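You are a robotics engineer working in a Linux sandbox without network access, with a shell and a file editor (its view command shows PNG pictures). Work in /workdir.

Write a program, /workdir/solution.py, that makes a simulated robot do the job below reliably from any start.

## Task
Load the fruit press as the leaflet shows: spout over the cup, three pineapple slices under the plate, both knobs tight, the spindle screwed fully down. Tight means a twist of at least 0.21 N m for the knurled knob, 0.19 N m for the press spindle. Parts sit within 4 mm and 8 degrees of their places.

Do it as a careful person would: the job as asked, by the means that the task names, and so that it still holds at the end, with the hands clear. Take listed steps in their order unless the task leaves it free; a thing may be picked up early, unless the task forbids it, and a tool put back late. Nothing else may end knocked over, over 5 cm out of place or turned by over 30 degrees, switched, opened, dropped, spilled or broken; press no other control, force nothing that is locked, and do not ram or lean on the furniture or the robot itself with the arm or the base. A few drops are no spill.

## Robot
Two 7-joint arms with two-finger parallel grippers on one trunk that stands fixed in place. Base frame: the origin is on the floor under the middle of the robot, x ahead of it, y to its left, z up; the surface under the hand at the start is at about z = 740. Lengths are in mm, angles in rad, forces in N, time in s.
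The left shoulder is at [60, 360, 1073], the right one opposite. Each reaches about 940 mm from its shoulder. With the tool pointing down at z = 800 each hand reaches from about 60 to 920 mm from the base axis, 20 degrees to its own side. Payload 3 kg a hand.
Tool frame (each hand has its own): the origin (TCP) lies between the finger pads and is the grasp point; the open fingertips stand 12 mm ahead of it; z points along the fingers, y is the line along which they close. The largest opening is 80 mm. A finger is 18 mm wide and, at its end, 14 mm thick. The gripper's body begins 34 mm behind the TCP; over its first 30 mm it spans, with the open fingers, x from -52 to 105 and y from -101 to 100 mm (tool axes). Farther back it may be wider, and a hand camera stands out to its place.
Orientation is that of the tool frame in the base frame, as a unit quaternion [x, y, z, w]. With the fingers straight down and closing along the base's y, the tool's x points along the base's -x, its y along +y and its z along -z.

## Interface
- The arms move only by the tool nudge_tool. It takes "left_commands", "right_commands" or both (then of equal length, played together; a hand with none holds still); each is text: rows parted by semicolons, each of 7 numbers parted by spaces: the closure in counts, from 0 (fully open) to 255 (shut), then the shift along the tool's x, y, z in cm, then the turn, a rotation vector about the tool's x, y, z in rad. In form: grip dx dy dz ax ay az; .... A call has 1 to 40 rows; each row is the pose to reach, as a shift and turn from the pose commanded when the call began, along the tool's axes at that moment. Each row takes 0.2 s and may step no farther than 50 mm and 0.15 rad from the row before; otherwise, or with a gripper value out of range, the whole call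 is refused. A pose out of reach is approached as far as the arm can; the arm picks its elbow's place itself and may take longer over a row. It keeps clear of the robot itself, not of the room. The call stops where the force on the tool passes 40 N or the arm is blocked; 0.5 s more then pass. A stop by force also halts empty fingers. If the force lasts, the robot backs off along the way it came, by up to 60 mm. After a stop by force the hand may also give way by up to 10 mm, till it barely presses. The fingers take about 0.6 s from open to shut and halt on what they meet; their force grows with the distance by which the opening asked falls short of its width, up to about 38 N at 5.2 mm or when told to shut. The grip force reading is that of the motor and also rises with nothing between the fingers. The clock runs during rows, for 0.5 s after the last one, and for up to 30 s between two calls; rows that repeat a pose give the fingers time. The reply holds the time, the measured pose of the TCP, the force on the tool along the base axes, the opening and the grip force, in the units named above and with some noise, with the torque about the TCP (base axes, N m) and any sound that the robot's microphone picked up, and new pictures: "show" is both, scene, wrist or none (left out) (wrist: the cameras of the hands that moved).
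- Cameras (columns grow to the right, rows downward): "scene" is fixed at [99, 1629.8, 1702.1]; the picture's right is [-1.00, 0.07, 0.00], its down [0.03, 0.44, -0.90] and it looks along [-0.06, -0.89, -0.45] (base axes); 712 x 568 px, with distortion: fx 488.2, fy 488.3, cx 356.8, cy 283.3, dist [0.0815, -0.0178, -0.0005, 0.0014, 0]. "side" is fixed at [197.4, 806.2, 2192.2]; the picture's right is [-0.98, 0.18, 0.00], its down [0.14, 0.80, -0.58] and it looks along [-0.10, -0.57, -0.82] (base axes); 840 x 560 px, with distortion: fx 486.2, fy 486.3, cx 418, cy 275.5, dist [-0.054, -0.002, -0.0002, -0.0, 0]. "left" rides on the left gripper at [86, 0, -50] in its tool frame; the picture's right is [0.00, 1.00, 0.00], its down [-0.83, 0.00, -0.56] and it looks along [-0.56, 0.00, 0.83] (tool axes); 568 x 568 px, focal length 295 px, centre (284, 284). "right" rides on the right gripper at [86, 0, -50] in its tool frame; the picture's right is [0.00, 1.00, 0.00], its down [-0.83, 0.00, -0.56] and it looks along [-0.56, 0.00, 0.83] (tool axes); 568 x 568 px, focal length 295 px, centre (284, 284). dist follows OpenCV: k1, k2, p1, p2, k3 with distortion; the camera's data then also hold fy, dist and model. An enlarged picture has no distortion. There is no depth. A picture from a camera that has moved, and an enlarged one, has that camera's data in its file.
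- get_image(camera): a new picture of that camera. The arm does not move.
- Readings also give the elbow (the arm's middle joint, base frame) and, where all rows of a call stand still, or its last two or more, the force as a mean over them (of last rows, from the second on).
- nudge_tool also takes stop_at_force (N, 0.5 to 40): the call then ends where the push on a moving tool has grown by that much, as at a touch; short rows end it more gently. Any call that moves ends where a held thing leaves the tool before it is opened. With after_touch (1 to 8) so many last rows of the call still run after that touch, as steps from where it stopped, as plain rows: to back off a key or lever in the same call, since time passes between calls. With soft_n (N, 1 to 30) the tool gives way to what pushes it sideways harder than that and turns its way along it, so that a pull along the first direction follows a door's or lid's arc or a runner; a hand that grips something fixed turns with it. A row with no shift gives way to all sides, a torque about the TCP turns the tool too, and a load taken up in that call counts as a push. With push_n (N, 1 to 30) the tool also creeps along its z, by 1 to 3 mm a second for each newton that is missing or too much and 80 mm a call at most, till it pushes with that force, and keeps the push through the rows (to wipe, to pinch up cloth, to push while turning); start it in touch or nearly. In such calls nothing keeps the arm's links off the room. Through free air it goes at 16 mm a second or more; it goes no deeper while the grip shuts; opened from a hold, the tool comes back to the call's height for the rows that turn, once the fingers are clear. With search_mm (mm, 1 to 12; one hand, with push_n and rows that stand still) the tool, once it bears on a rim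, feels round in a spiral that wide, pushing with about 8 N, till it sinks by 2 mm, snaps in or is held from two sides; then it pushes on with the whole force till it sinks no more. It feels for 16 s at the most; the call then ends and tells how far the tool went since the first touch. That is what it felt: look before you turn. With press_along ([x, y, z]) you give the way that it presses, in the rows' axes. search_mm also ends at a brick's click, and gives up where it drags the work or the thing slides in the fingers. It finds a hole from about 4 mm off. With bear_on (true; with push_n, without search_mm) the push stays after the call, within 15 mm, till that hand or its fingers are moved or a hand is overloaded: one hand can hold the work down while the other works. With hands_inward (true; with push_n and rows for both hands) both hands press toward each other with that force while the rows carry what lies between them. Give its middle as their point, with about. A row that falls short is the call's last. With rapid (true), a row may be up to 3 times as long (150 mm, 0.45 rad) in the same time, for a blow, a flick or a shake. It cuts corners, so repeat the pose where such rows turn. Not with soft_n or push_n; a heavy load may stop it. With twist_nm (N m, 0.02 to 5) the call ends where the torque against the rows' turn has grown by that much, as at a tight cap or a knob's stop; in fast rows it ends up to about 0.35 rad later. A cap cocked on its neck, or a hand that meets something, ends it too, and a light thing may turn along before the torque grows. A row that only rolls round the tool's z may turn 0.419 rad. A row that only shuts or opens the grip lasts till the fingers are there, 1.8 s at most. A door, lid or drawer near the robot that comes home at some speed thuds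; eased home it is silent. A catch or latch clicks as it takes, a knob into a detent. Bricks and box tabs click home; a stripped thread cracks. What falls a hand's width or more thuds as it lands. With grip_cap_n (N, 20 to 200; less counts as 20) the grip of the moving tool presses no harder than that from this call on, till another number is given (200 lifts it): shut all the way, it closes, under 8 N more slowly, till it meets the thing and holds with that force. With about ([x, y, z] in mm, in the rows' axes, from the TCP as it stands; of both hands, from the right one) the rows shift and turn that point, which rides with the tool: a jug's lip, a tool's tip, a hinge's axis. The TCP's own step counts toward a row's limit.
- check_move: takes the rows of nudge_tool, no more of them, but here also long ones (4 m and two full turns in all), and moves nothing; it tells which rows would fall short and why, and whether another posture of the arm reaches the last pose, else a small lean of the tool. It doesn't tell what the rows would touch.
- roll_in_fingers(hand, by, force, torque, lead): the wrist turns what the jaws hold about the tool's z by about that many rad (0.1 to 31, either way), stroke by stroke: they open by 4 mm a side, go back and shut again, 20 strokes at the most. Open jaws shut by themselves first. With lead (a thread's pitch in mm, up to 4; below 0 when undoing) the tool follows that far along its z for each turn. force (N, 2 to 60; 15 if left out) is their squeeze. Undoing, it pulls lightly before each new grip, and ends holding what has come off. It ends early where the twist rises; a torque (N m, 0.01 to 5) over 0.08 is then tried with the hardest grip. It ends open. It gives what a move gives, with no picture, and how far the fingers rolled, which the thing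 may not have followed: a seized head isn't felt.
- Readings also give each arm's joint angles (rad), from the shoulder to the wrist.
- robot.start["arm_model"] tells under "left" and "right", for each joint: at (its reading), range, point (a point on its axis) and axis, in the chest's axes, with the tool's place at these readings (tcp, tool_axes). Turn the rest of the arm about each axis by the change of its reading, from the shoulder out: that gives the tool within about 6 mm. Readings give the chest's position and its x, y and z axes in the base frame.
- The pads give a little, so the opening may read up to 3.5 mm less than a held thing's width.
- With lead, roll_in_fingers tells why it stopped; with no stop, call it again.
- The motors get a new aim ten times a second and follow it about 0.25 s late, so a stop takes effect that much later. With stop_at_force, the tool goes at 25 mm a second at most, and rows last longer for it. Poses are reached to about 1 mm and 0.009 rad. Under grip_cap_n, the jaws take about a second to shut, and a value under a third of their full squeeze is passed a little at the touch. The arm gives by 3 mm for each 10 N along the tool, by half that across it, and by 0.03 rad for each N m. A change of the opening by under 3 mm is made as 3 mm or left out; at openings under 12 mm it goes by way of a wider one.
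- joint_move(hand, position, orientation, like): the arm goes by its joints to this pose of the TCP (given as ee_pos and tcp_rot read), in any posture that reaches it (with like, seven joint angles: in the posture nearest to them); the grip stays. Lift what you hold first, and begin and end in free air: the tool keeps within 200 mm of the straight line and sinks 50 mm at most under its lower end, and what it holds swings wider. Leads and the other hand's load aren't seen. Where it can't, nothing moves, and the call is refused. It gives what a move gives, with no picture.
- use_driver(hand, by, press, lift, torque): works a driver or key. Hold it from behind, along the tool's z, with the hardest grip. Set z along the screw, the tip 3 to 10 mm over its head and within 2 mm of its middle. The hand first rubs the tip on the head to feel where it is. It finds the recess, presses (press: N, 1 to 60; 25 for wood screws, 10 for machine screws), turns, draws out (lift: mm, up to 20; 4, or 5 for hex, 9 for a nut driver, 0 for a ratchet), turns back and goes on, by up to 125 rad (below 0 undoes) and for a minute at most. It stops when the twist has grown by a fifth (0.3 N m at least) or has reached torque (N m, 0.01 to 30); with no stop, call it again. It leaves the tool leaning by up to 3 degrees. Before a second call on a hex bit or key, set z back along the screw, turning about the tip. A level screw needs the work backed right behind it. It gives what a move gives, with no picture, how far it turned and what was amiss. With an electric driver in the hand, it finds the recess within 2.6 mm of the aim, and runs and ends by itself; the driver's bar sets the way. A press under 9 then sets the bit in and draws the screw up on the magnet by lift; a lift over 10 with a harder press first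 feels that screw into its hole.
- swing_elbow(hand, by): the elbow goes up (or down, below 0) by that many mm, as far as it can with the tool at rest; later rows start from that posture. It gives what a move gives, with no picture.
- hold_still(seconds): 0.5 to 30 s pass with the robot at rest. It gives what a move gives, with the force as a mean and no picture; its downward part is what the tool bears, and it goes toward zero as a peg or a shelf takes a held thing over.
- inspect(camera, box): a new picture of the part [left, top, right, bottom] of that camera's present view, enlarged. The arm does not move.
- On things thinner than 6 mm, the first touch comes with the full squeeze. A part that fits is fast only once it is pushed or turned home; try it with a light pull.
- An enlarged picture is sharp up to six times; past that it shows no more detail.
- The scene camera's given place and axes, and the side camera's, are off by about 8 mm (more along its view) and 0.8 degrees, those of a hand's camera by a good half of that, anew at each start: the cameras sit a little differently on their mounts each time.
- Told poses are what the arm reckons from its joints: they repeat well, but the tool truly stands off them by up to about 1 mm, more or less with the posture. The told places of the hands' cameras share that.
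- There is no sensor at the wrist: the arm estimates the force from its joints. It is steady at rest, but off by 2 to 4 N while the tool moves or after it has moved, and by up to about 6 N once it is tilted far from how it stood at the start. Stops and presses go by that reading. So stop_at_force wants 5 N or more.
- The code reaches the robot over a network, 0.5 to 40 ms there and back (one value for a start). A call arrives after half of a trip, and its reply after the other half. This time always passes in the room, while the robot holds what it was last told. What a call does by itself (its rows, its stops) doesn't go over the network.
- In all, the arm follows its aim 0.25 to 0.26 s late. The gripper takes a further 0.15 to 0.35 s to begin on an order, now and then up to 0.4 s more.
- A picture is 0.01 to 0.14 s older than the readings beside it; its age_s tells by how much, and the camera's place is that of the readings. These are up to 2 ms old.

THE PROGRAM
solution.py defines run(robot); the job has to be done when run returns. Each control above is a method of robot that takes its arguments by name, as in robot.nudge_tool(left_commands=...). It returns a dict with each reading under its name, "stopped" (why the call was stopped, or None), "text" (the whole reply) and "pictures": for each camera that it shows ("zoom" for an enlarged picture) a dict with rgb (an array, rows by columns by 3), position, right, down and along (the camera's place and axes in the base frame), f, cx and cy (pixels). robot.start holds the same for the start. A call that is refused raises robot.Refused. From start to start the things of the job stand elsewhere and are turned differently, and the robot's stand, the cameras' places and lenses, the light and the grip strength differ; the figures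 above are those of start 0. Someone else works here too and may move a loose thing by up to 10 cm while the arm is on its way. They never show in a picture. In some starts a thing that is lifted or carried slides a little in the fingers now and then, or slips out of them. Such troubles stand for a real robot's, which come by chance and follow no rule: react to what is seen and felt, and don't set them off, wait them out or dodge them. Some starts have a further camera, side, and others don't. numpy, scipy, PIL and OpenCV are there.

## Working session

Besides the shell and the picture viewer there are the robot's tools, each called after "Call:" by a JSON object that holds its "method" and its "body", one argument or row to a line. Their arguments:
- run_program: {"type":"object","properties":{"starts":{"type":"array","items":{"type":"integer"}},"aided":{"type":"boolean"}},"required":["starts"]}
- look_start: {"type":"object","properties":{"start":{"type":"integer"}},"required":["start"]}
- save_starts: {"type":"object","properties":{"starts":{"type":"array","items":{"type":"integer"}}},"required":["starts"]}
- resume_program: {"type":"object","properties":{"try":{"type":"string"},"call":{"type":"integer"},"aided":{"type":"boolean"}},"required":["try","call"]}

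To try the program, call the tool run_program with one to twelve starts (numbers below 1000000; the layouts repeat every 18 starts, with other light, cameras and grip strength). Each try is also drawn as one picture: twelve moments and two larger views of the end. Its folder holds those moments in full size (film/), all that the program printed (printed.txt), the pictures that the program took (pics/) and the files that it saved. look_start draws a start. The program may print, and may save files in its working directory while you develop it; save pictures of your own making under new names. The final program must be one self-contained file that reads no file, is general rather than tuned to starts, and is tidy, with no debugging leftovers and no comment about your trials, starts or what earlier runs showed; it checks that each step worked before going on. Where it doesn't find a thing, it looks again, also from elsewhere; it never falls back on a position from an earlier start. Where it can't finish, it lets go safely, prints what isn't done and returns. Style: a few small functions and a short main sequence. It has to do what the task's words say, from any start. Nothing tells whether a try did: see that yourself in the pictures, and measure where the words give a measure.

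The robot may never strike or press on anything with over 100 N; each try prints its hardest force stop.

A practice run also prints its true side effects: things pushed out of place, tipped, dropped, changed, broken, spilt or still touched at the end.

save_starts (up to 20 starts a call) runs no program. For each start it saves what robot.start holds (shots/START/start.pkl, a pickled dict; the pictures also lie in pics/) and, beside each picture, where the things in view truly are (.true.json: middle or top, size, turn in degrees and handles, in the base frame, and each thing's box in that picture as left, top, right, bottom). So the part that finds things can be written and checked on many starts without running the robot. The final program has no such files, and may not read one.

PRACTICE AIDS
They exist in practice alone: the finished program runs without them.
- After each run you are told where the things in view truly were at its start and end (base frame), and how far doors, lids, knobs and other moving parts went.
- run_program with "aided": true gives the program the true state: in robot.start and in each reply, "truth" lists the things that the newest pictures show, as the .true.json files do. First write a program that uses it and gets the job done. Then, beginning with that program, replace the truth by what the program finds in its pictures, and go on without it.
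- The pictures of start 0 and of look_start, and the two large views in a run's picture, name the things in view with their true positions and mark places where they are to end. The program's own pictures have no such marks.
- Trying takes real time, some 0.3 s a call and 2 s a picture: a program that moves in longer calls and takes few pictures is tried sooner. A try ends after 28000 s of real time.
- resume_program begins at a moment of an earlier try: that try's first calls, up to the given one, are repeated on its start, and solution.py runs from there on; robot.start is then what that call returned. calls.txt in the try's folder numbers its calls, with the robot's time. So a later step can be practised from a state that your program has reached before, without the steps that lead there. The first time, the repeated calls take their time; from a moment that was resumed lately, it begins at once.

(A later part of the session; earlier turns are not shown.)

Call:
{"method": "run_program", "body": {
  "starts": [0]
}}

```text
start 0: the program ran to its end; ended at 162 s after 123 calls; force stops 0; side effects: none; picture: runs/003_start0/film.png
truly, at the start (base frame, mm): fruit press frame middle [673.0, -36.0, 829.0], turned 1.0 degrees; juice cup middle [725.0, 305.0, 764.0], turned -90.0 degrees; spouted juice pan middle [747.0, 157.0, 755.0], turned -90.0 degrees; perforated sleeve middle [785.0, 265.0, 779.0], turned -90.0 degrees; pineapple slice middle [638.0, 301.0, 752.0], turned -90.0 degrees; pineapple slice middle [502.0, 183.0, 748.0], turned -27.0 degrees; pineapple slice middle [629.0, 161.0, 752.0], turned -163.0 degrees; press plate middle [555.0, -463.0, 757.0], turned 93.0 degrees; press crossbar middle [703.0, -350.0, 770.0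], turned -97.0 degrees; knurled knob middle [815.0, -441.0, 754.0], turned -20.0 degrees; knurled knob middle [597.0, -399.0, 759.0], turned 88.0 degrees; press spindle middle [631.0, -241.0, 765.0], turned 100.0 degrees; press parts board middle [703.0, -350.0, 765.0], turned -97.0 degrees; red press tray middle [710.0, 215.0, 745.0], turned -90.0 degrees; fruit press leaflet middle [967.0, -32.0, 873.0], turned -93.0 degrees
truly, at the end (base frame, mm): fruit press frame middle [673.0, -36.0, 829.0], turned 1.0 degrees; juice cup middle [725.0, 305.0, 764.0], turned -90.0 degrees; spouted juice pan middle [747.0, 157.0, 755.0], turned -90.0 degrees; perforated sleeve middle [785.0, 265.0, 779.0], turned -90.0 degrees; pineapple slice middle [638.0, 301.0, 752.0], turned -90.0 degrees; pineapple slice middle [502.0, 183.0, 748.0], turned -27.0 degrees; pineapple slice middle [629.0, 161.0, 752.0], turned -163.0 degrees; press plate middle [555.0, -463.0, 757.0], turned 93.0 degrees; press crossbar middle [703.0, -350.0, 770.0], turned -97.0 degrees; knurled knob middle [815.0, -441.0, 754.0], turned -20.0 degrees; knurled knob middle [597.0, -399.0, 759.0], turned 88.0 degrees; press spindle middle [631.0, -241.0, 765.0], turned 100.0 degrees; press parts board middle [703.0, -350.0, 765.0], turned -97.0 degrees; red press tray middle [710.0, 215.0, 745.0], turned -90.0 degrees
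 [ 2.2  1.2 -1. ] w 79.9 stop None q [0.059, 0.346, 0.026, 2.238, -0.091, 0.3, 0.159]
left to [712.7 374.5 881.7] at [713.2 374.8 881.9] F [ 0.1 -0.1  0. ] w 79.9 stop None q [-0.574, 0.618, 0.555, 1.836, -0.08, 0.74, -1.442]
left to [827.5 265.  909.5] at [787.6 301.4 900.7] F [-1.2  0.9  0.7] w 79.9 stop None q [0.012, 1.234, 0.232, 0.496, -0.199, 1.768, -0.361]
left to [714.5 265.  896.7] at [714.3 265.5 896.7] F [-0.9  3.4 -1.1] w 79.9 stop None q [-0.003, 0.471, 0.147, 1.984, -0.218, 0.438, 0.302]
left to [772.7 334.5 896.7] at [773.  334.4 896.8] F [ 0.7 -0.1 -0.2] w 79.9 stop None q [-0.517, 0.794, 0.632, 1.548, -0.229, 0.885, -1.302]
left to [789.5 157.  885.5] at [782.8 221.6 889.4] F [-0.8  2.9  0. ] w 79.9 stop None q [0.098, 1.283, 0.304, 0.443, -0.237, 1.754, -0.291]
left to [676.5 157.  872.7] at [676.2 157.8 873. ] F [1.1 0.5 0.4] w 79.9 stop None q [0.241, 0.487, 0.073, 2.023, -0.288, 0.394, 0.555]
left to [734.7 226.5 872.7] at [735.  225.7 872.4] F [-1.6 -0.2 -1.1] w 79.9 stop None q [-0.417, 0.759, 0.658, 1.717, -0.276, 0.731, -1.119]
left to [544.5 183.  878.5] at [544.4 182.9 878.6] F [1.9 2.2 2.2] w 79.9 stop None q [-0.065, 0.529, 0.393, 1.866, -0.01, 1.349, 0.346]
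left to [431.5 183.  865.7] at [431.7 182.7 865.6] F [0.7 2.4 1.8] w 79.9 stop None q [0.005, 0.016, 0.339, 2.78, -0.747, 0.136, 1.079]
left to [489.7 252.5 865.7] at [489.4 253.  865.9] F [0.6 0.4 0.5] w 79.9 stop None q [-0.583, 0.113, 0.801, 2.632, 0.454, 0.368, -1.607]
left to [ 450.  300. 1050.] at [ 450.1  300.2 1050.2] F [-1.1  1.6 -1. ] w 79.9 stop None q [-0.728, -0.648, 0.815, 2.552, 0.508, 1.127, -0.258]
right to [ 480. -200. 1000.] at [ 480.9 -199.3  999.5] F [-4.5  0.6 -2. ] w 79.9 stop None q [1.196, -0.276, -0.82, 2.473, -0.265, 0.887, 0.576]
left to [ 480.    90.5 1092. ] at [ 479.1   89.7 1091.9] F [2.2 0.4 2.6] w 79.9 stop None q [-0.099, -0.271, 0.401, 2.45, 1.293, 1.087, -2.037]
right to [ 480. -200. 1000.] at [ 480.5 -200.4  999.9] F [-2.   0.  -2.1] w 79.9 stop None q [1.19, -0.288, -0.82, 2.485, -0.272, 0.873, 0.569]
right to [ 480. -200. 1000.] at [ 480.2 -200.2 1000. ] F [-2.   0.4 -2.8] w 79.9 stop None q [1.319, -0.333, -0.946, 2.478, -0.346, 0.894, -0.162]
right to [ 480. -200. 1000.] at [ 480.  -200.2 1000.4] F [-2.   0.7 -2.1] w 79.9 stop None q [1.478, -0.424, -1.093, 2.468, -0.469, 0.939, -0.853]
right to [ 480. -200. 1000.] at [ 480.  -199.9  999.5] F [-1.8 -1.6 -1.8] w 79.9 stop None q [1.712, -0.714, -1.276, 2.435, -0.775, 1.105, -2.203]
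```

```bash
cd /workdir; ls runs/003_start0; head -48 runs/003_start0/printed.txt; cat > dev/sheet.py <<'E'
import pickle,sys,numpy as np,cv2
def sheet(ims,out,cols=3,size=568,rot=False):
    rows=(len(ims)+cols-1)//cols
    W=np.zeros((rows*size,cols*size,3),np.uint8)
    for i,im in enumerate(ims):
        if rot: im=im[::-1,::-1]
        h,w=im.shape[:2]; k=size/max(h,w); im=cv2.resize(np.ascontiguousarray(im),(int(w*k),int(h*k)),interpolation=cv2.INTER_AREA if k<1 else cv2.INTER_CUBIC)
        W[(i//cols)*size:(i//cols)*size+im.shape[0],(i%cols)*size:(i%cols)*size+im.shape[1]]=im
    cv2.imwrite(out,W[...,::-1])
E
python3 -c "
import sys;sys.path.insert(0,'dev')
from sheet import *
S=pickle.load(open('runs/003_start0/shots.pkl','rb'))
print([(i,s['tag']) for i,s in enumerate(S)])
sheet([s['rgb'] for s in S if s['tag'] in('hand','f0','f1')],'pics/a.png')
sheet([s['rgb'] for s in S if s['tag'] in('framez',)],'pics/b.png',rot=True)
sheet([s['rgb'] for s in S if s['tag'] in('bar','spindle','knob','knob2','plate','block')],'pics/c.png',cols=6,size=330,rot=True)
sheet([s['rgb'] for s in S if s['tag'] in('cup','sleeve','pan','slice')],'pics/d.png',cols=6,size=330,rot=True)
"
```

```text
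calls.txt
film
film.png
pics
printed.txt
shots.pkl
solution.py
left to [ 450.  420. 1050.] at [ 450.4  420.5 1050.4] F [ 0.4  0.3 -0.5] w 79.9 stop None q [-0.01, -0.45, -0.14, 2.583, -0.066, 1.002, -0.099]
right to [ 552.4 -200.  1024.3] at [ 552.2 -200.2 1024.3] F [-1.9  0.5 -1.8] w 79.9 stop None q [0.178, -0.037, 0.134, 2.239, 0.005, 0.939, 0.309]
right to [ 646.2 -141.5 1015. ] at [ 646.5 -141.4 1014.9] F [-5.  -0.2 -1.6] w 79.9 stop None q [0.22, 0.307, 0.101, 1.805, 0.166, 1.075, 1.285]
right to [ 684.  -200.  1004.1] at [ 684.3 -200.4 1004.3] F [-1.9  0.6 -2.2] w 79.9 stop None q [0.096, 0.663, 0.183, 1.241, -0.007, 1.665, 0.264]
right to [ 646.2 -258.5 1015. ] at [ 645.6 -258.2 1015.2] F [-2.5  0.6 -1.7] w 79.9 stop None q [-0.049, 0.264, 0.279, 1.859, -0.216, 1.157, -0.721]
right to [ 691.1 -219.2 1022.9] at [ 691.6 -218.7 1023.1] F [-2.6 -0.2 -3.6] w 79.9 stop None q [-0.023, 0.325, 0.356, 1.81, -0.539, 1.018, -1.499]
right to [ 724.3 -207.8 1020. ] at [ 724.5 -208.2 1020.2] F [-1.3  0.3 -2.6] w 79.9 stop None q [-0.22, 0.377, 0.51, 1.815, -0.408, 0.784, -2.47]
right to [ 680.  -350.2 1012.1] at [ 680.  -349.5 1012.2] F [-3.7  0.8 -2. ] w 79.9 stop None q [-0.311, 0.288, 0.333, 1.862, -0.01, 1.011, -1.555]
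right to [673.   22.4 960.5] at [672.2  22.1 960.9] F [-1.9 -1.1 -1.7] w 79.9 stop None q [0.592, 1.049, 0.237, 0.731, -0.637, 1.785, -0.826]
right to [673.  -91.4 981.6] at [672.8 -91.5 982.3] F [-2.  -0.5 -1.4] w 79.9 stop None q [-0.01, 0.496, 0.497, 1.679, -0.274, 1.028, -0.991]
right to [ 673.  -161.5  934.4] at [ 672.2 -161.4  933.8] F [-3.   0.8 -0.7] w 79.9 stop None q [-0.403, 0.518, 0.695, 1.93, 0.161, 0.712, -1.477]
right to [715.4 -20.  960.5] at [705.8 -49.7 955. ] F [-3.2 -0.5 -3.2] w 79.9 stop None q [0.312, 1.143, 0.262, 0.536, -0.049, 1.855, 0.124]
right to [596.  -20.  989.8] at [595.9 -20.9 990.2] F [-3.3 -0.3 -2. ] w 79.9 stop None q [0.344, 0.344, 0.241, 1.831, -0.091, 0.976, 0.621]
right to [634.5  46.7 989.8] at [634.7  47.3 989.2] F [-4.2  1.4 -0.4] w 79.9 stop None q [0.552, 0.562, 0.086, 1.478, -0.056, 1.11, 1.696]
right to [ 600. -300. 1000.] at [ 599.5 -300.7  999.2] F [-2.8 -0.6 -2. ] w 79.9 stop None q [0.091, 0.068, 0.017, 2.18, 0.002, 0.892, 0.105]
right to [ 745.6 -350.   885.5] at [ 740.2 -348.1  889.9] F [-3.   0.1  0. ] w 79.9 stop None q [0.016, 1.239, -0.009, 0.508, 0.019, 1.963, 0.016]
right to [ 647.6 -350.   879.6] at [ 647.8 -350.   879.7] F [-1.9 -1.9 -1.9] w 79.9 stop None q [0.052, 0.335, -0.033, 2.267, 0.01, 0.279, 0.012]
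right to [ 693.4 -295.4  879.6] at [ 693.8 -295.2  880.3] F [-0.9 -0.4 -2.1] w 79.9 stop None q [0.607, 0.569, -0.494, 1.885, 0.002, 0.745, 1.574]
right to [ 673.6 -241.   875.5] at [ 673.1 -241.3  875.2] F [-1.8 -0.9 -3.2] w 79.9 stop None q [0.192, 0.852, -0.042, 1.25, 0.112, 1.628, 0.131]
right to [ 575.6 -241.   869.6] at [ 576.3 -241.2  869.5] F [-2.8 -1.1 -2.9] w 79.9 stop None q [0.38, 0.243, -0.155, 2.466, -0.101, 0.18, 0.337]
right to [ 621.4 -186.4  869.6] at [ 621.  -185.8  869.3] F [-3.8  1.2 -1.8] w 79.9 stop None q [0.892, 0.496, -0.555, 2.047, -0.007, 0.719, 1.784]
right to [ 639.6 -399.   869.5] at [ 639.1 -399.8  869.2] F [-2.5 -0.6 -0.9] w 79.9 stop None q [0.12, 0.724, -0.225, 1.517, 0.096, 1.511, -0.131]
right to [ 541.6 -399.   863.6] at [ 542.4 -398.6  864.4] F [-3.4 -0.1 -0.4] w 79.9 stop None q [0.105, 0.166, -0.138, 2.609, 0.295, 0.11, -0.323]
right to [ 587.4 -344.4  863.6] at [ 587.2 -344.6  863. ] F [-3.3  0.7 -0.5] w 79.9 stop None q [0.988, 0.45, -0.878, 2.321, 0.157, 0.525, 1.424]
right to [ 857.6 -441.   864.5] at [ 779.3 -413.6  863.2] F [-2.1 -1.9 -0.6] w 79.9 stop None q [0.031, 1.26, -0.326, 0.559, 0.288, 1.737, 0.269]
right to [ 759.6 -441.   858.6] at [ 760.3 -441.1  858.5] F [-1.5 -2.5 -2. ] w 79.9 stop None q [0.073, 0.658, -0.199, 1.784, 0.309, 0.471, -0.33]
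right to [ 805.4 -386.4  858.6] at [ 805.1 -386.3  859.2] F [-3.6  0.7 -1.9] w 79.9 stop None q [0.487, 0.977, -0.663, 1.356, 0.347, 0.922, 1.265]
right to [ 597.6 -463.   867.5] at [ 597.7 -462.6  867.1] F [-3.4  1.1 -1.6] w 79.9 stop None q [0.18, 0.651, -0.398, 1.698, 0.126, 1.424, -0.267]
right to [ 499.6 -463.   861.6] at [ 499.1 -462.6  861.6] F [-3.7  1.2 -1.7] w 79.9 stop None q [0.093, 0.115, -0.229, 2.683, 0.606, 0.106, -0.731]
right to [ 545.4 -408.4  861.6] at [ 545.8 -409.   861.8] F [-2.9  0.  -2.5] w 79.9 stop None q [1.14, 0.482, -1.103, 2.466, 0.382, 0.45, 1.147]
right to [ 817.6 -358.   890.5] at [ 766.1 -367.3  884.2] F [-1.6  1.  -2. ] w 79.9 stop None q [0.079, 1.278, -0.349, 0.475, 0.33, 1.874, 0.192]
right to [ 719.6 -358.   884.6] at [ 719.2 -358.2  885.1] F [-2.7  0.1 -1. ] w 79.9 stop None q [0.41, 0.529, -0.407, 1.976, 0.433, 0.449, -0.291]
right to [ 765.4 -303.4  884.6] at [ 765.7 -303.4  884.2] F [-3.1 -1.5 -1.9] w 79.9 stop None q [0.78, 0.916, -0.84, 1.538, 0.459, 0.942, 1.302]
right to [ 500. -300. 1000.] at [ 498.7 -300.3  999.8] F [-2.  -0.1 -2.2] w 79.9 stop None q [1.08, -0.368, -0.934, 2.505, -0.384, 0.89, 0.417]
left to [ 600.  250. 1000.] at [600.1 248.9 998.6] F [-0.8  0.6  0. ] w 79.9 stop None q [0.148, 0.096, 0.056, 2.143, -0.01, 0.908, 0.213]
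left to [ 572.4  150.  1024.3] at [ 572.2  150.8 1025. ] F [-0.1  1.1 -0.1] w 79.9 stop None q [0.248, 0.066, 0.141, 2.112, -0.012, 0.967, 0.393]
left to [ 666.2   91.5 1015. ] at [ 666.2   91.2 1015.4] F [-0.3  2.   1.1] w 79.9 stop None q [0.311, 0.408, 0.075, 1.653, 0.157, 1.105, 1.356]
left to [ 704.   150.  1004.1] at [ 703.5  150.5 1004.2] F [0.9 2.  1.8] w 79.9 stop None q [0.175, 0.827, 0.182, 0.965, 0.005, 1.775, 0.326]
left to [ 666.2  208.5 1015. ] at [ 666.   208.1 1014.7] F [-0.9  1.1  0. ] w 79.9 stop None q [0.026, 0.361, 0.288, 1.719, -0.232, 1.208, -0.648]
left to [ 711.1  169.2 1022.9] at [ 711.5  169.8 1022.7] F [-1.3  2.8 -2. ] w 79.9 stop None q [0.054, 0.442, 0.367, 1.641, -0.56, 1.108, -1.447]
left to [ 744.3  157.8 1020. ] at [ 744.   157.9 1020.1] F [-0.6  0.5 -0.6] w 79.9 stop None q [-0.145, 0.492, 0.538, 1.655, -0.49, 0.871, -2.377]
left to [ 700.   300.2 1012.1] at [ 699.6  299.8 1012.1] F [0.  0.2 1. ] w 79.9 stop None q [-0.264, 0.354, 0.377, 1.778, -0.047, 1.023, -1.452]
left to [767.5 305.  894.5] at [754.8 303.4 914.7] F [ 0.4  1.3 -1.1] w 79.9 stop None q [0.066, 1.222, 0.073, 0.471, -0.077, 1.939, -0.195]
left to [654.5 305.  881.7] at [653.5 306.2 882.8] F [ 2.2  1.2 -1. ] w 79.9 stop None q [0.059, 0.346, 0.026, 2.238, -0.091, 0.3, 0.159]
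left to [712.7 374.5 881.7] at [713.2 374.8 881.9] F [ 0.1 -0.1  0. ] w 79.9 stop None q [-0.574, 0.618, 0.555, 1.836, -0.08, 0.74, -1.442]
left to [827.5 265.  909.5] at [787.6 301.4 900.7] F [-1.2  0.9  0.7] w 79.9 stop None q [0.012, 1.234, 0.232, 0.496, -0.199, 1.768, -0.361]
left to [714.5 265.  896.7] at [714.3 265.5 896.7] F [-0.9  3.4 -1.1] w 79.9 stop None q [-0.003, 0.471, 0.147, 1.984, -0.218, 0.438, 0.302]
left to [772.7 334.5 896.7] at [773.  334.4 896.8] F [ 0.7 -0.1 -0.2] w 79.9 stop None q [-0.517, 0.794, 0.632, 1.548, -0.229, 0.885, -1.302]
[(0, 'f0'), (1, 'f1'), (2, 'cal'), (3, 'cal'), (4, 'cal'), (5, 'cal'), (6, 'cal'), (7, 'cal'), (8, 'cal'), (9, 'frame'), (10, 'framez'), (11, 'frame'), (12, 'framez'), (13, 'frame'), (14, 'framez'), (15, 'frame'), (16, 'framez'), (17, 'frame'), (18, 'framez'), (19, 'frame'), (20, 'framez'), (21, 'bar'), (22, 'bar'), (23, 'bar'), (24, 'spindle'), (25, 'spindle'), (26, 'spindle'), (27, 'knob'), (28, 'knob'), (29, 'knob'), (30, 'knob2'), (31, 'knob2'), (32, 'knob2'), (33, 'plate'), (34, 'plate'), (35, 'plate'), (36, 'block'), (37, 'block'), (38, 'block'), (39, 'cal'), (40, 'cal'), (41, 'cal'), (42, 'cal'), (43, 'cal'), (44, 'cal'), (45, 'cal'), (46, 'cup'), (47, 'cup'), (48, 'cup'), (49, 'sleeve'), (50, 'sleeve'), (51, 'sleeve'), (52, 'pan'), (53, 'pan'), (54, 'pan'), (55, 'slice'), (56, 'slice'), (57, 'slice'), (58, 'hand'), (59, 'hand'), (60, 'hand'), (61, 'hand')]
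```

View /workdir/pics/a.png

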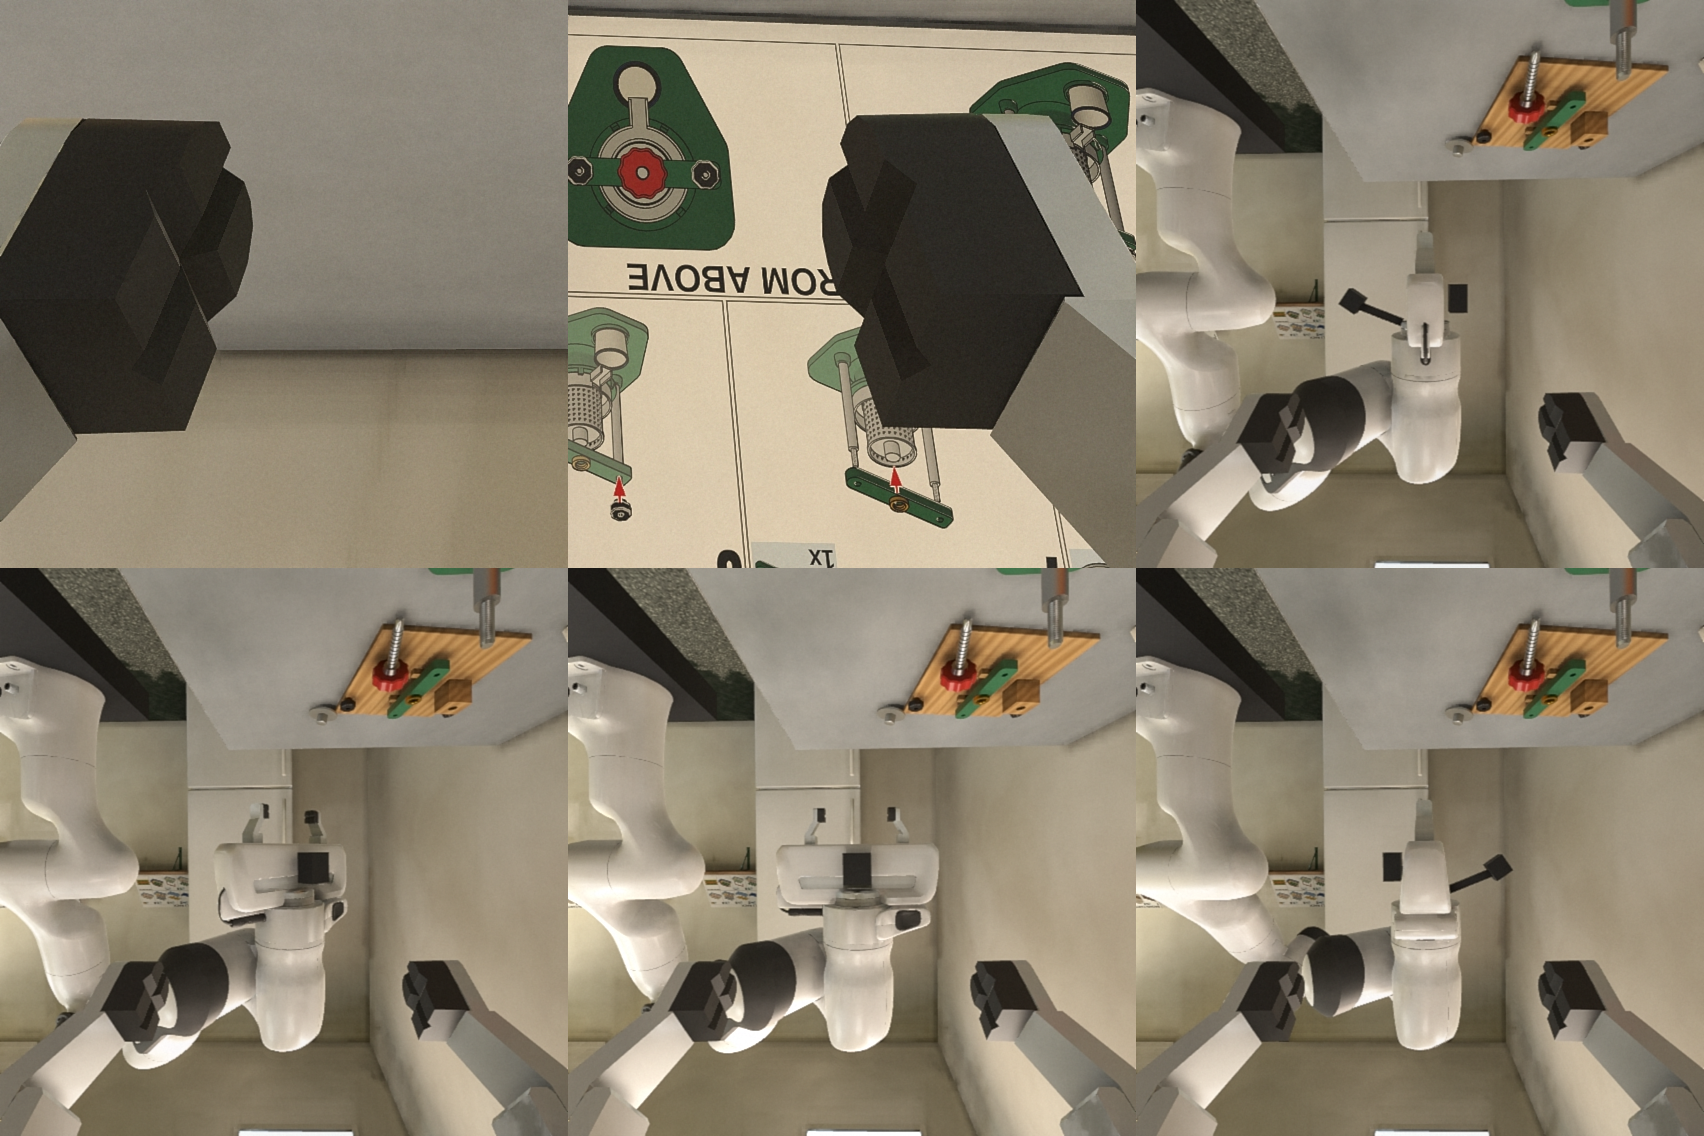

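View /workdir/pics/b.png

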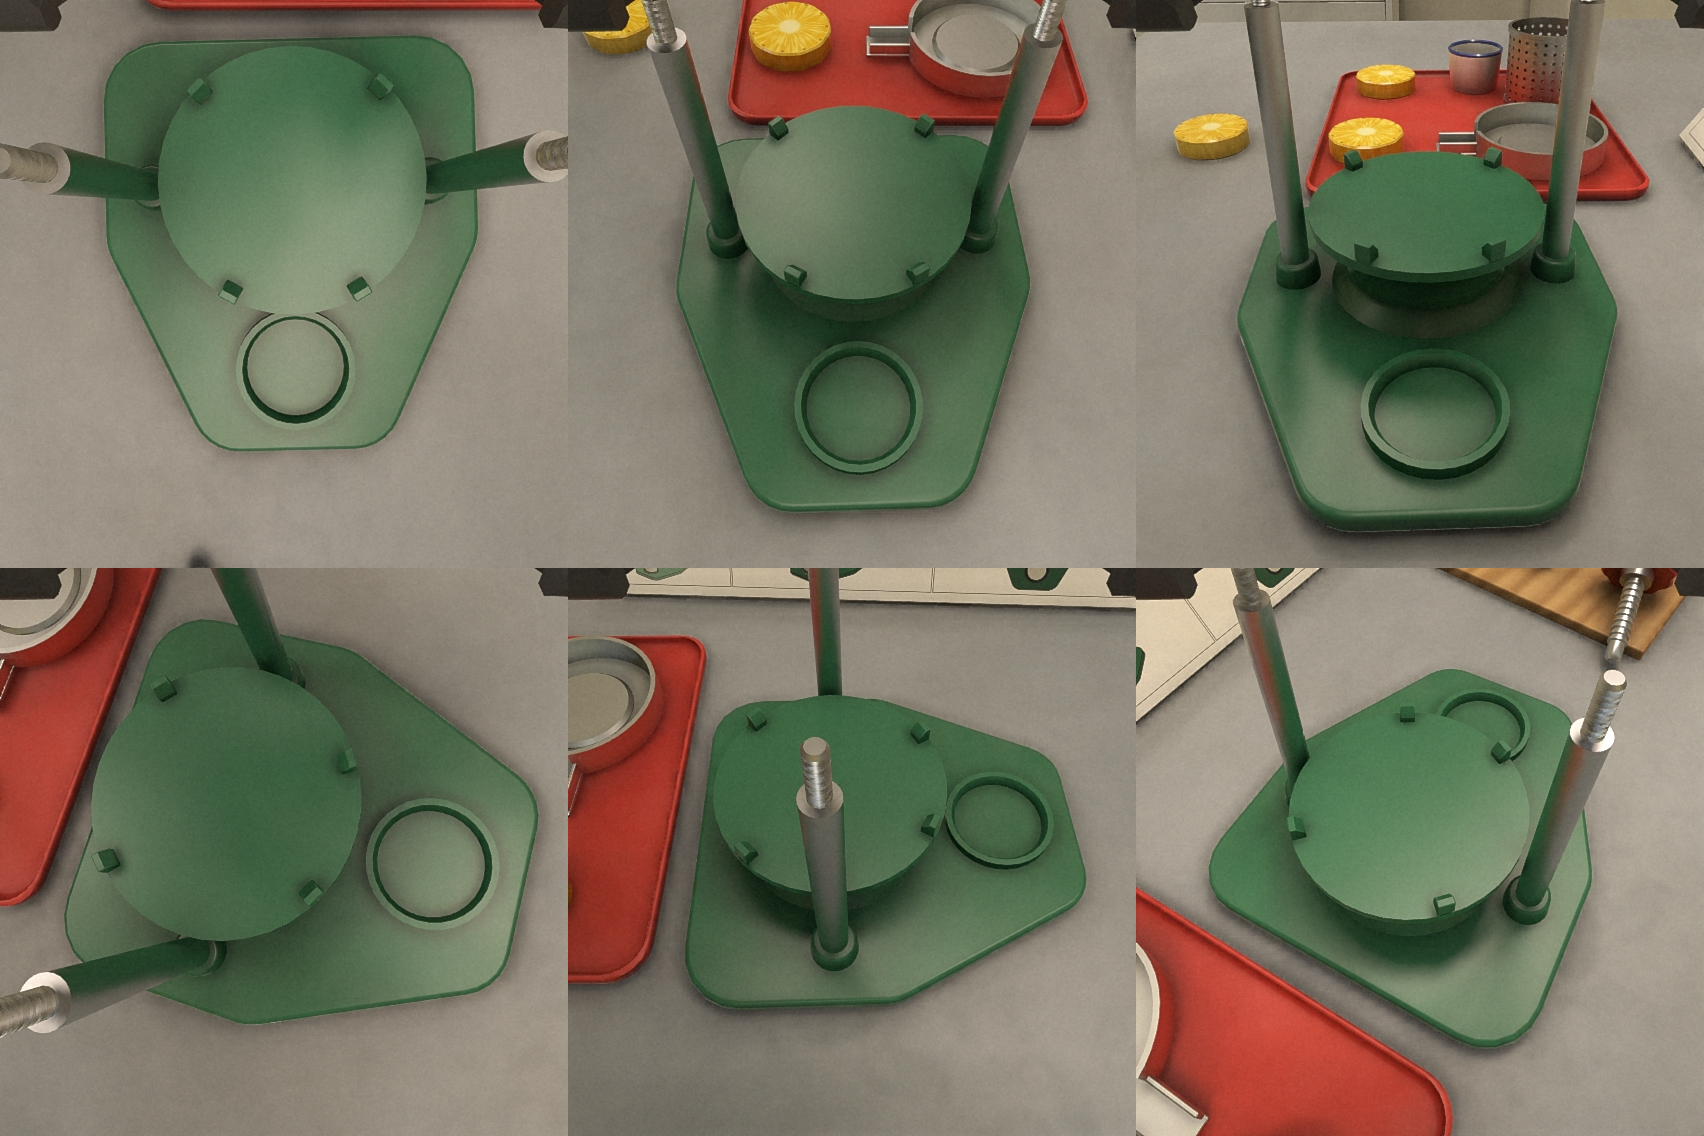

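View /workdir/pics/c.png

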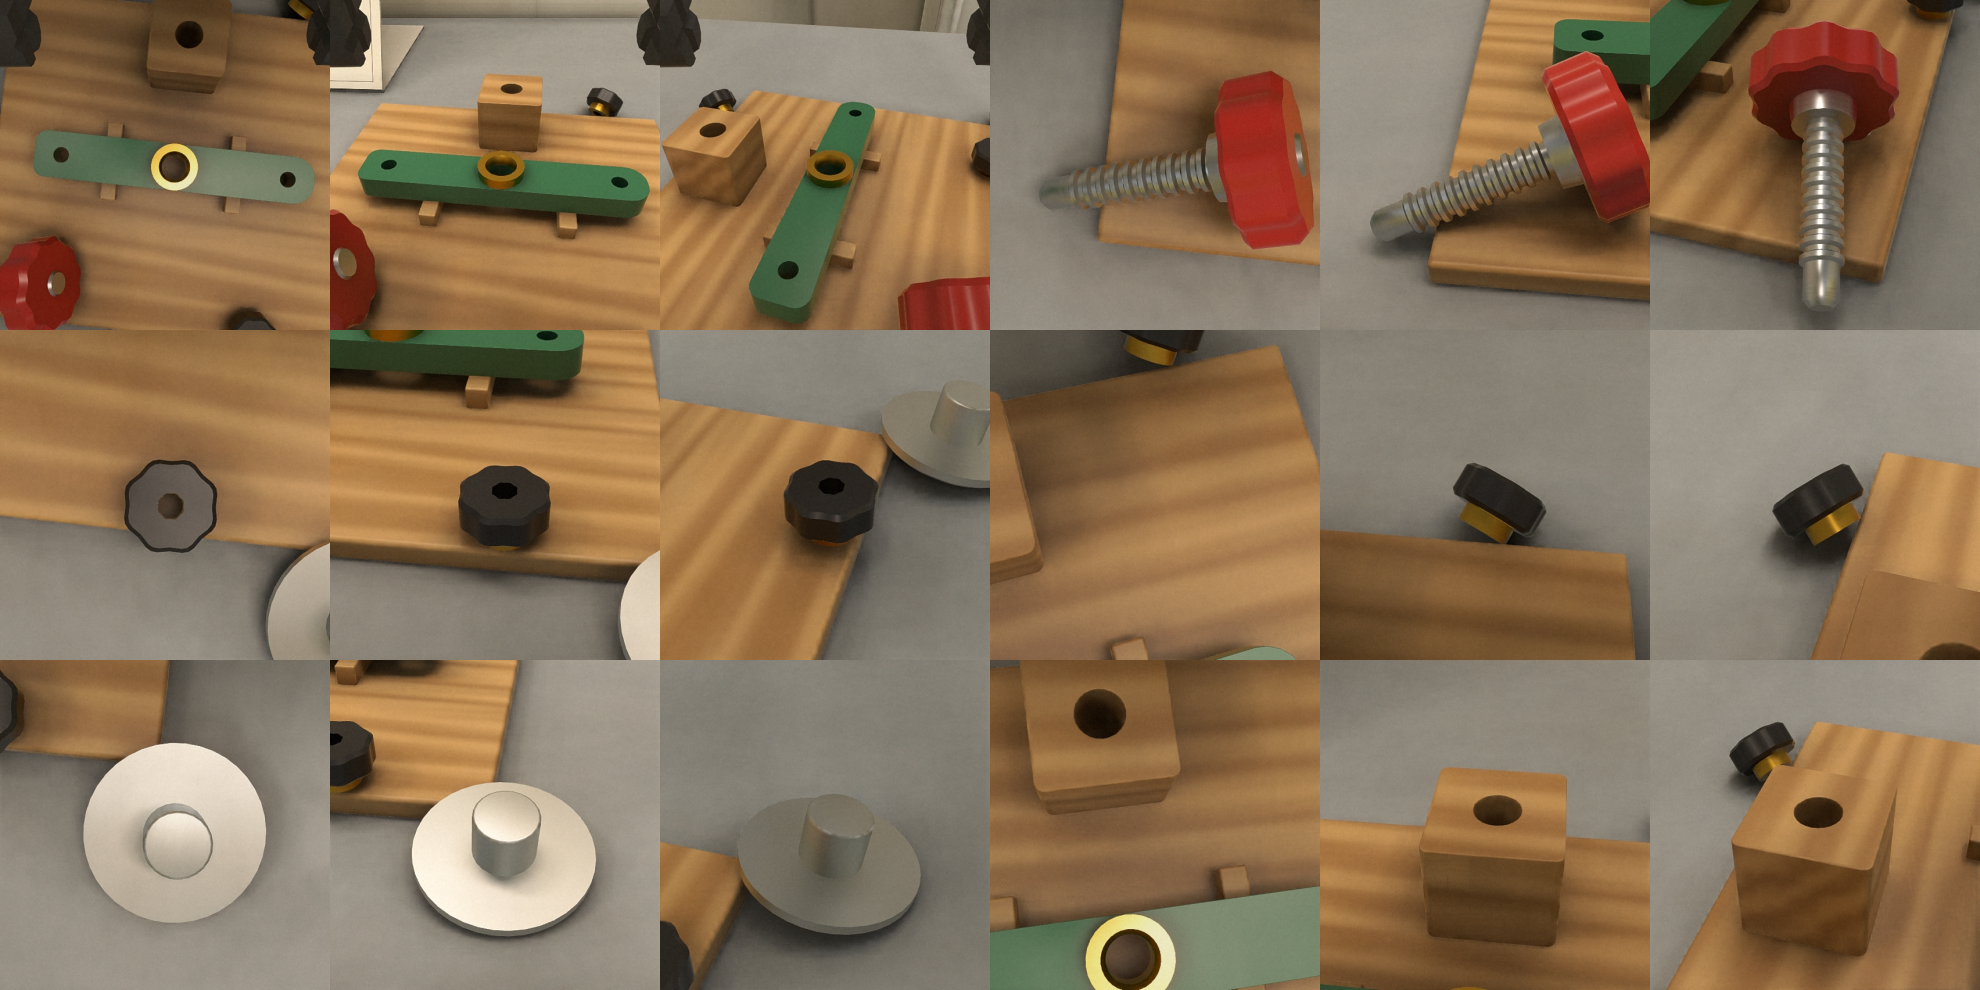

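View /workdir/pics/d.png

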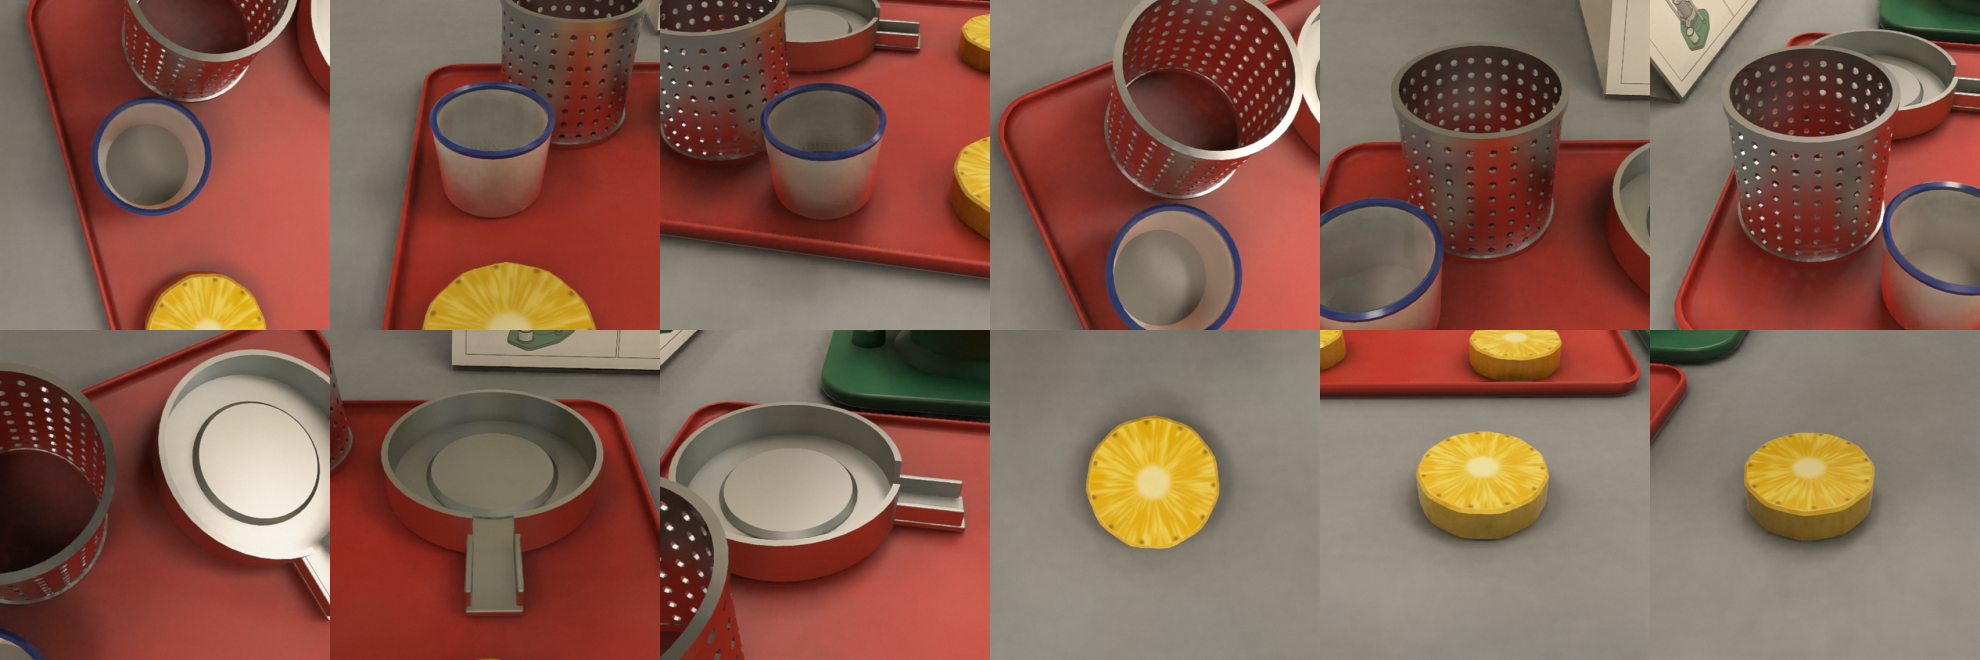

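```bash
cd /workdir; cat > dev/calib0.py <<'E'
import pickle,sys,numpy as np,cv2,itertools,time
from scipy.spatial.transform import Rotation as Rot
from scipy.optimize import least_squares
def told(p):
    R=np.array([p['right'],p['down'],p['along']]).T
    return np.array(p['position'],float),Rot.from_matrix(R).as_matrix()
def fix(p,x):
    c,R=told(p); return c+R@x[:3],R@Rot.from_rotvec(x[3:]).as_matrix()
def feats(p):
    g=cv2.cvtColor(p['rgb'],cv2.COLOR_RGB2GRAY)
    k,d=cv2.SIFT_create(contrastThreshold=0.015,enable_precise_upscale=True).detectAndCompute(g,None)
    return np.array([a.pt for a in k]),d
def rays(p,uv,off):
    return np.c_[(uv[:,0]+off-p['cx'])/p['f'],(uv[:,1]+off-p['cy'])/p['f'],np.ones(len(uv))]
def calibrate(P,off=0.5):
    F=[feats(p) for p in P]; M=[]
    for i,j in itertools.combinations(range(len(P)),2):
        m=[a for a,b in cv2.BFMatcher().knnMatch(F[i][1],F[j][1],k=2) if a.distance<0.7*b.distance]
        a=F[i][0][[x.queryIdx for x in m]]; b=F[j][0][[x.trainIdx for x in m]]
        k=np.linalg.norm(a-b,axis=1)>5
        M.append((i,j,rays(P[i],a[k],off),rays(P[j],b[k],off)))
    def res(x,split=False):
        C=[fix(p,x) for p in P]; out=[]
        for i,j,a,b in M:
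            t=C[j][0]-C[i][0]; t/=np.linalg.norm(t); A=a@C[i][1].T; B=b@C[j][1].T
            na=np.cross(t,A); nb=np.cross(t,B)
            out.append(P[0]['f']*(na*B).sum(1)/np.sqrt(((na@C[j][1])[:,:2]**2).sum(1)+((nb@C[i][1])[:,:2]**2).sum(1)))
        return out if split else np.concatenate(out)
    x=np.zeros(6)
    for s in (3,1,.4):
        o=least_squares(res,x,loss='cauchy',f_scale=s,x_scale=[1,1,1,.003,.003,.003]); x=o.x
    r=res(x,True)
    print([(i,j,int((abs(e)<1).sum())) for (i,j,_,_),e in zip(M,r)])
    r=np.concatenate(r); print('inl',(abs(r)<1).sum(),len(r),'med',np.median(abs(r[abs(r)<1])), 'x',x[:3].round(2),np.degrees(x[3:]).round(3), 'sd',(np.sqrt(np.diag(np.linalg.inv(o.jac.T@o.jac)))*.3*[1,1,1,57,57,57]).round(3))
    return x
if __name__=='__main__':
    S=pickle.load(open('runs/003_start0/shots.pkl','rb'))
    X={}
    for side in('right','left'):
        P=[s for s in S if s['side']==side and s['tag']=='cal']
        t=time.time(); calibrate(P,0); X[side]=calibrate(P); print(time.time()-t)
        calibrate(P[:4]); calibrate(P[3:])
    calibrate([s for s in S if s['side']=='right' and s['tag'] in('cal','frame')])
    pickle.dump(X,open('dev/X0.pkl','wb'))
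E
python3 dev/calib0.py
```

```text
[(0, 1, 27), (0, 2, 20), (0, 3, 18), (0, 4, 16), (0, 5, 10), (0, 6, 12), (1, 2, 68), (1, 3, 17), (1, 4, 40), (1, 5, 40), (1, 6, 15), (2, 3, 48), (2, 4, 49), (2, 5, 36), (2, 6, 15), (3, 4, 33), (3, 5, 14), (3, 6, 28), (4, 5, 85), (4, 6, 33), (5, 6, 11)]
inl 635 1300 med 0.20027541657286252 x [ 3.15  2.44 -0.7 ] [-0.459 -0.024  0.153] sd [0.14  0.163 1.118 0.02  0.025 0.073]
[(0, 1, 27), (0, 2, 20), (0, 3, 18), (0, 4, 16), (0, 5, 10), (0, 6, 13), (1, 2, 69), (1, 3, 17), (1, 4, 39), (1, 5, 40), (1, 6, 15), (2, 3, 48), (2, 4, 51), (2, 5, 36), (2, 6, 14), (3, 4, 32), (3, 5, 14), (3, 6, 28), (4, 5, 85), (4, 6, 32), (5, 6, 11)]
inl 635 1300 med 0.21722039377588062 x [ 2.78  2.04 -1.08] [-0.457 -0.051  0.182] sd [0.218 0.16  1.11  0.02  0.035 0.083]
1.253204584121704
[(0, 1, 26), (0, 2, 21), (0, 3, 19), (1, 2, 68), (1, 3, 18), (2, 3, 48)]
inl 200 384 med 0.17174679131837017 x [2.96 2.9  4.92] [-0.329 -0.085 -0.029] sd [0.406 0.301 1.929 0.041 0.068 0.16 ]
[(0, 1, 32), (0, 2, 15), (0, 3, 29), (1, 2, 85), (1, 3, 32), (2, 3, 12)]
inl 205 420 med 0.20524075933527094 x [ 0.74  3.84 -8.51] [-0.269  0.266 -0.191] sd [0.528 0.474 3.226 0.056 0.085 0.166]
[(0, 1, 52), (0, 2, 60), (0, 3, 53), (0, 4, 42), (0, 5, 25), (0, 6, 40), (1, 2, 72), (1, 3, 28), (1, 4, 51), (1, 5, 38), (1, 6, 35), (2, 3, 41), (2, 4, 84), (2, 5, 56), (2, 6, 23), (3, 4, 32), (3, 5, 19), (3, 6, 58), (4, 5, 89), (4, 6, 43), (5, 6, 18)]
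inl 959 1868 med 0.17498168317253868 x [ 1.44 -3.06  3.73] [ 0.286 -0.53   0.575] sd [0.136 0.112 0.635 0.013 0.021 0.049]
[(0, 1, 52), (0, 2, 60), (0, 3, 53), (0, 4, 42), (0, 5, 25), (0, 6, 39), (1, 2, 72), (1, 3, 28), (1, 4, 51), (1, 5, 38), (1, 6, 35), (2, 3, 40), (2, 4, 84), (2, 5, 56), (2, 6, 24), (3, 4, 32), (3, 5, 19), (3, 6, 58), (4, 5, 87), (4, 6, 43), (5, 6, 17)]
inl 955 1868 med 0.19067962041558975 x [ 1.35 -3.35  3.03] [ 0.323 -0.596  0.654] sd [0.101 0.109 0.644 0.013 0.017 0.045]
1.3137829303741455
[(0, 1, 52), (0, 2, 60), (0, 3, 53), (1, 2, 73), (1, 3, 28), (2, 3, 38)]
inl 304 584 med 0.12993639504544124 x [ 2.02 -3.51  3.54] [ 0.256 -0.711  0.763] sd [0.291 0.235 1.207 0.028 0.043 0.106]
[(0, 1, 32), (0, 2, 21), (0, 3, 57), (1, 2, 87), (1, 3, 43), (2, 3, 17)]
inl 257 531 med 0.18784834007226478 x [-0.31 -4.01 12.03] [ 0.32  -0.352  0.075] sd [0.679 0.33  3.536 0.046 0.112 0.271]
[(0, 1, 27), (0, 2, 20), (0, 3, 18), (0, 4, 16), (0, 5, 10), (0, 6, 12), (0, 7, 3), (0, 8, 2), (0, 9, 1), (0, 10, 5), (0, 11, 47), (0, 12, 21), (1, 2, 68), (1, 3, 16), (1, 4, 41), (1, 5, 40), (1, 6, 15), (1, 7, 13), (1, 8, 2), (1, 9, 2), (1, 10, 13), (1, 11, 20), (1, 12, 27), (2, 3, 48), (2, 4, 51), (2, 5, 37), (2, 6, 15), (2, 7, 10), (2, 8, 8), (2, 9, 2), (2, 10, 14), (2, 11, 15), (2, 12, 11), (3, 4, 32), (3, 5, 14), (3, 6, 28), (3, 7, 7), (3, 8, 23), (3, 9, 11), (3, 10, 14), (3, 11, 21), (3, 12, 22), (4, 5, 83), (4, 6, 32), (4, 7, 2), (4, 8, 11), (4, 9, 0), (4, 10, 12), (4, 11, 8), (4, 12, 9), (5, 6, 11), (5, 7, 3), (5, 8, 3), (5, 9, 0), (5, 10, 7), (5, 11, 5), (5, 12, 2), (6, 7, 1), (6, 8, 3), (6, 9, 18), (6, 10, 1), (6, 11, 14), (6, 12, 15), (7, 8, 27), (7, 9, 12), (7, 10, 46), (7, 11, 11), (7, 12, 19), (8, 9, 38), (8, 10, 44), (8, 11, 15), (8, 12, 26), (9, 10, 15), (9, 11, 6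), (9, 12, 8), (10, 11, 8), (10, 12, 25), (11, 12, 52)]
inl 1414 3330 med 0.2089741071784327 x [2.73 2.54 0.  ] [-0.433 -0.043  0.234] sd [0.078 0.091 0.169 0.012 0.011 0.013]
```

```bash
cd /workdir; cat > dev/calib1.py <<'E'
import sys;sys.path.insert(0,'dev')
from calib0 import *
S=pickle.load(open('runs/003_start0/shots.pkl','rb'))
for i in (9,11,13,15,17,19):
    a,b=S[i],S[i+1]; Fa,Fb=feats(a),feats(b)
    m=[x for x,y in cv2.BFMatcher().knnMatch(Fa[1],Fb[1],k=2) if x.distance<0.6*y.distance]
    A=rays(a,Fa[0][[x.queryIdx for x in m]],.5);B=rays(b,Fb[0][[x.trainIdx for x in m]],.5)
    d=(A-B)[:,:2]*a['f']; print(len(m),np.median(d,0).round(3),a['position']-b['position'],a['age_s'],b['age_s'])
def cal2(P,free):
    F=[feats(p) for p in P]; M=[]
    for i,j in itertools.combinations(range(len(P)),2):
        m=[a for a,b in cv2.BFMatcher().knnMatch(F[i][1],F[j][1],k=2) if a.distance<0.7*b.distance]
        a=F[i][0][[x.queryIdx for x in m]]; b=F[j][0][[x.trainIdx for x in m]]
        k=np.linalg.norm(a-b,axis=1)>5
        M.append((i,j,rays(P[i],a[k],.5),rays(P[j],b[k],.5)))
    def und(a,x):
        a=a.copy(); r2=(a[:,:2]**2).sum(1,keepdims=True); a[:,:2]=(a[:,:2]+x[8:10]/295)*(1+x[6]+x[7]*r2); return a
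    def res(x):
        x=x*free
        C=[fix(p,x[:6]) for p in P]; out=[]
        for i,j,a,b in M:
            a=und(a,x);b=und(b,x)
            t=C[j][0]-C[i][0]; t/=np.linalg.norm(t); A=a@C[i][1].T; B=b@C[j][1].T
            na=np.cross(t,A); nb=np.cross(t,B)
            out.append(P[0]['f']*(na*B).sum(1)/np.sqrt(((na@C[j][1])[:,:2]**2).sum(1)+((nb@C[i][1])[:,:2]**2).sum(1)))
        return np.concatenate(out)
    x=np.zeros(10)
    for s in (3,1,.4):
        o=least_squares(res,x,loss='cauchy',f_scale=s,x_scale=[1,1,1,.003,.003,.003,.003,.003,1,1]); x=o.x
    r=res(x); print(o.cost.round(1),(abs(r)<1).sum(),np.median(abs(r[abs(r)<1])).round(3),x[:3].round(2),np.degrees(x[3:6]).round(3),x[6:].round(4))
for side in('right','left'):
    P=[s for s in S if s['side']==side and s['tag'] in('cal','frame')]
    for fr in ([0,0,0,0],[0,0,1,1],[1,0,0,0],[1,1,0,0],[1,1,1,1]): cal2(P,np.r_[np.ones(6),fr])
E
python3 dev/calib1.py
```

```text
26 [ 0.008 -0.168] [0. 0. 0.] 0.031 0.018
39 [0.016 0.384] [0. 0. 0.] 0.045 0.032
72 [ 0.08  -0.016] [0. 0. 0.] 0.044 0.03
25 [0.077 0.258] [0. 0. 0.] 0.043 0.029
32 [-0.012  0.156] [0. 0. 0.] 0.022 0.042
39 [0.238 0.046] [0. 0. 0.] 0.049 0.026
1371.4 1414 0.209 [2.73 2.54 0.  ] [-0.433 -0.043  0.234] [0. 0. 0. 0.]
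1370.7 1412 0.204 [2.81 2.76 0.37] [-0.471 -0.025  0.23 ] [-9.3561021e+03 -4.9188710e+02 -2.1280000e-01 -5.2160000e-01]
1370.9 1412 0.214 [ 2.62  2.22 -0.8 ] [-0.482 -0.028  0.228] [-0.0032  0.      0.      0.    ]
0.0 3330 0.0 [  1507603.38 -14309928.2   -7409115.18] [-61.156 -14.817 -13.654] [-1. -0.  0.  0.]
0.0 3330 0.0 [  2809751.42 -24864789.6  -12825536.01] [-61.368 -14.2   -11.813] [ -1.      -0.     426.5073 -59.6567]
667.1 955 0.191 [ 1.35 -3.35  3.02] [ 0.323 -0.596  0.654] [0. 0. 0. 0.]
664.8 952 0.166 [ 1.69 -3.69  2.08] [ 0.332 -0.535  0.604] [27.8876 -5.2599 -0.7027  0.529 ]
0.0 1868 0.001 [   4932.68  -15684.99 -248348.55] [ -2.863  -2.665 -50.968] [-1.  0.  0.  0.]
0.0 1868 0.001 [   4436.45  -13964.01 -223465.17] [ -2.672  -2.861 -58.642] [-1. -0.  0.  0.]
0.0 1868 0.0 [   8780.09  -28662.15 -453909.82] [ -3.156  -2.18  -35.192] [-1.0000000e+00  0.0000000e+00  2.3739184e+03 -6.3437070e+02]
```

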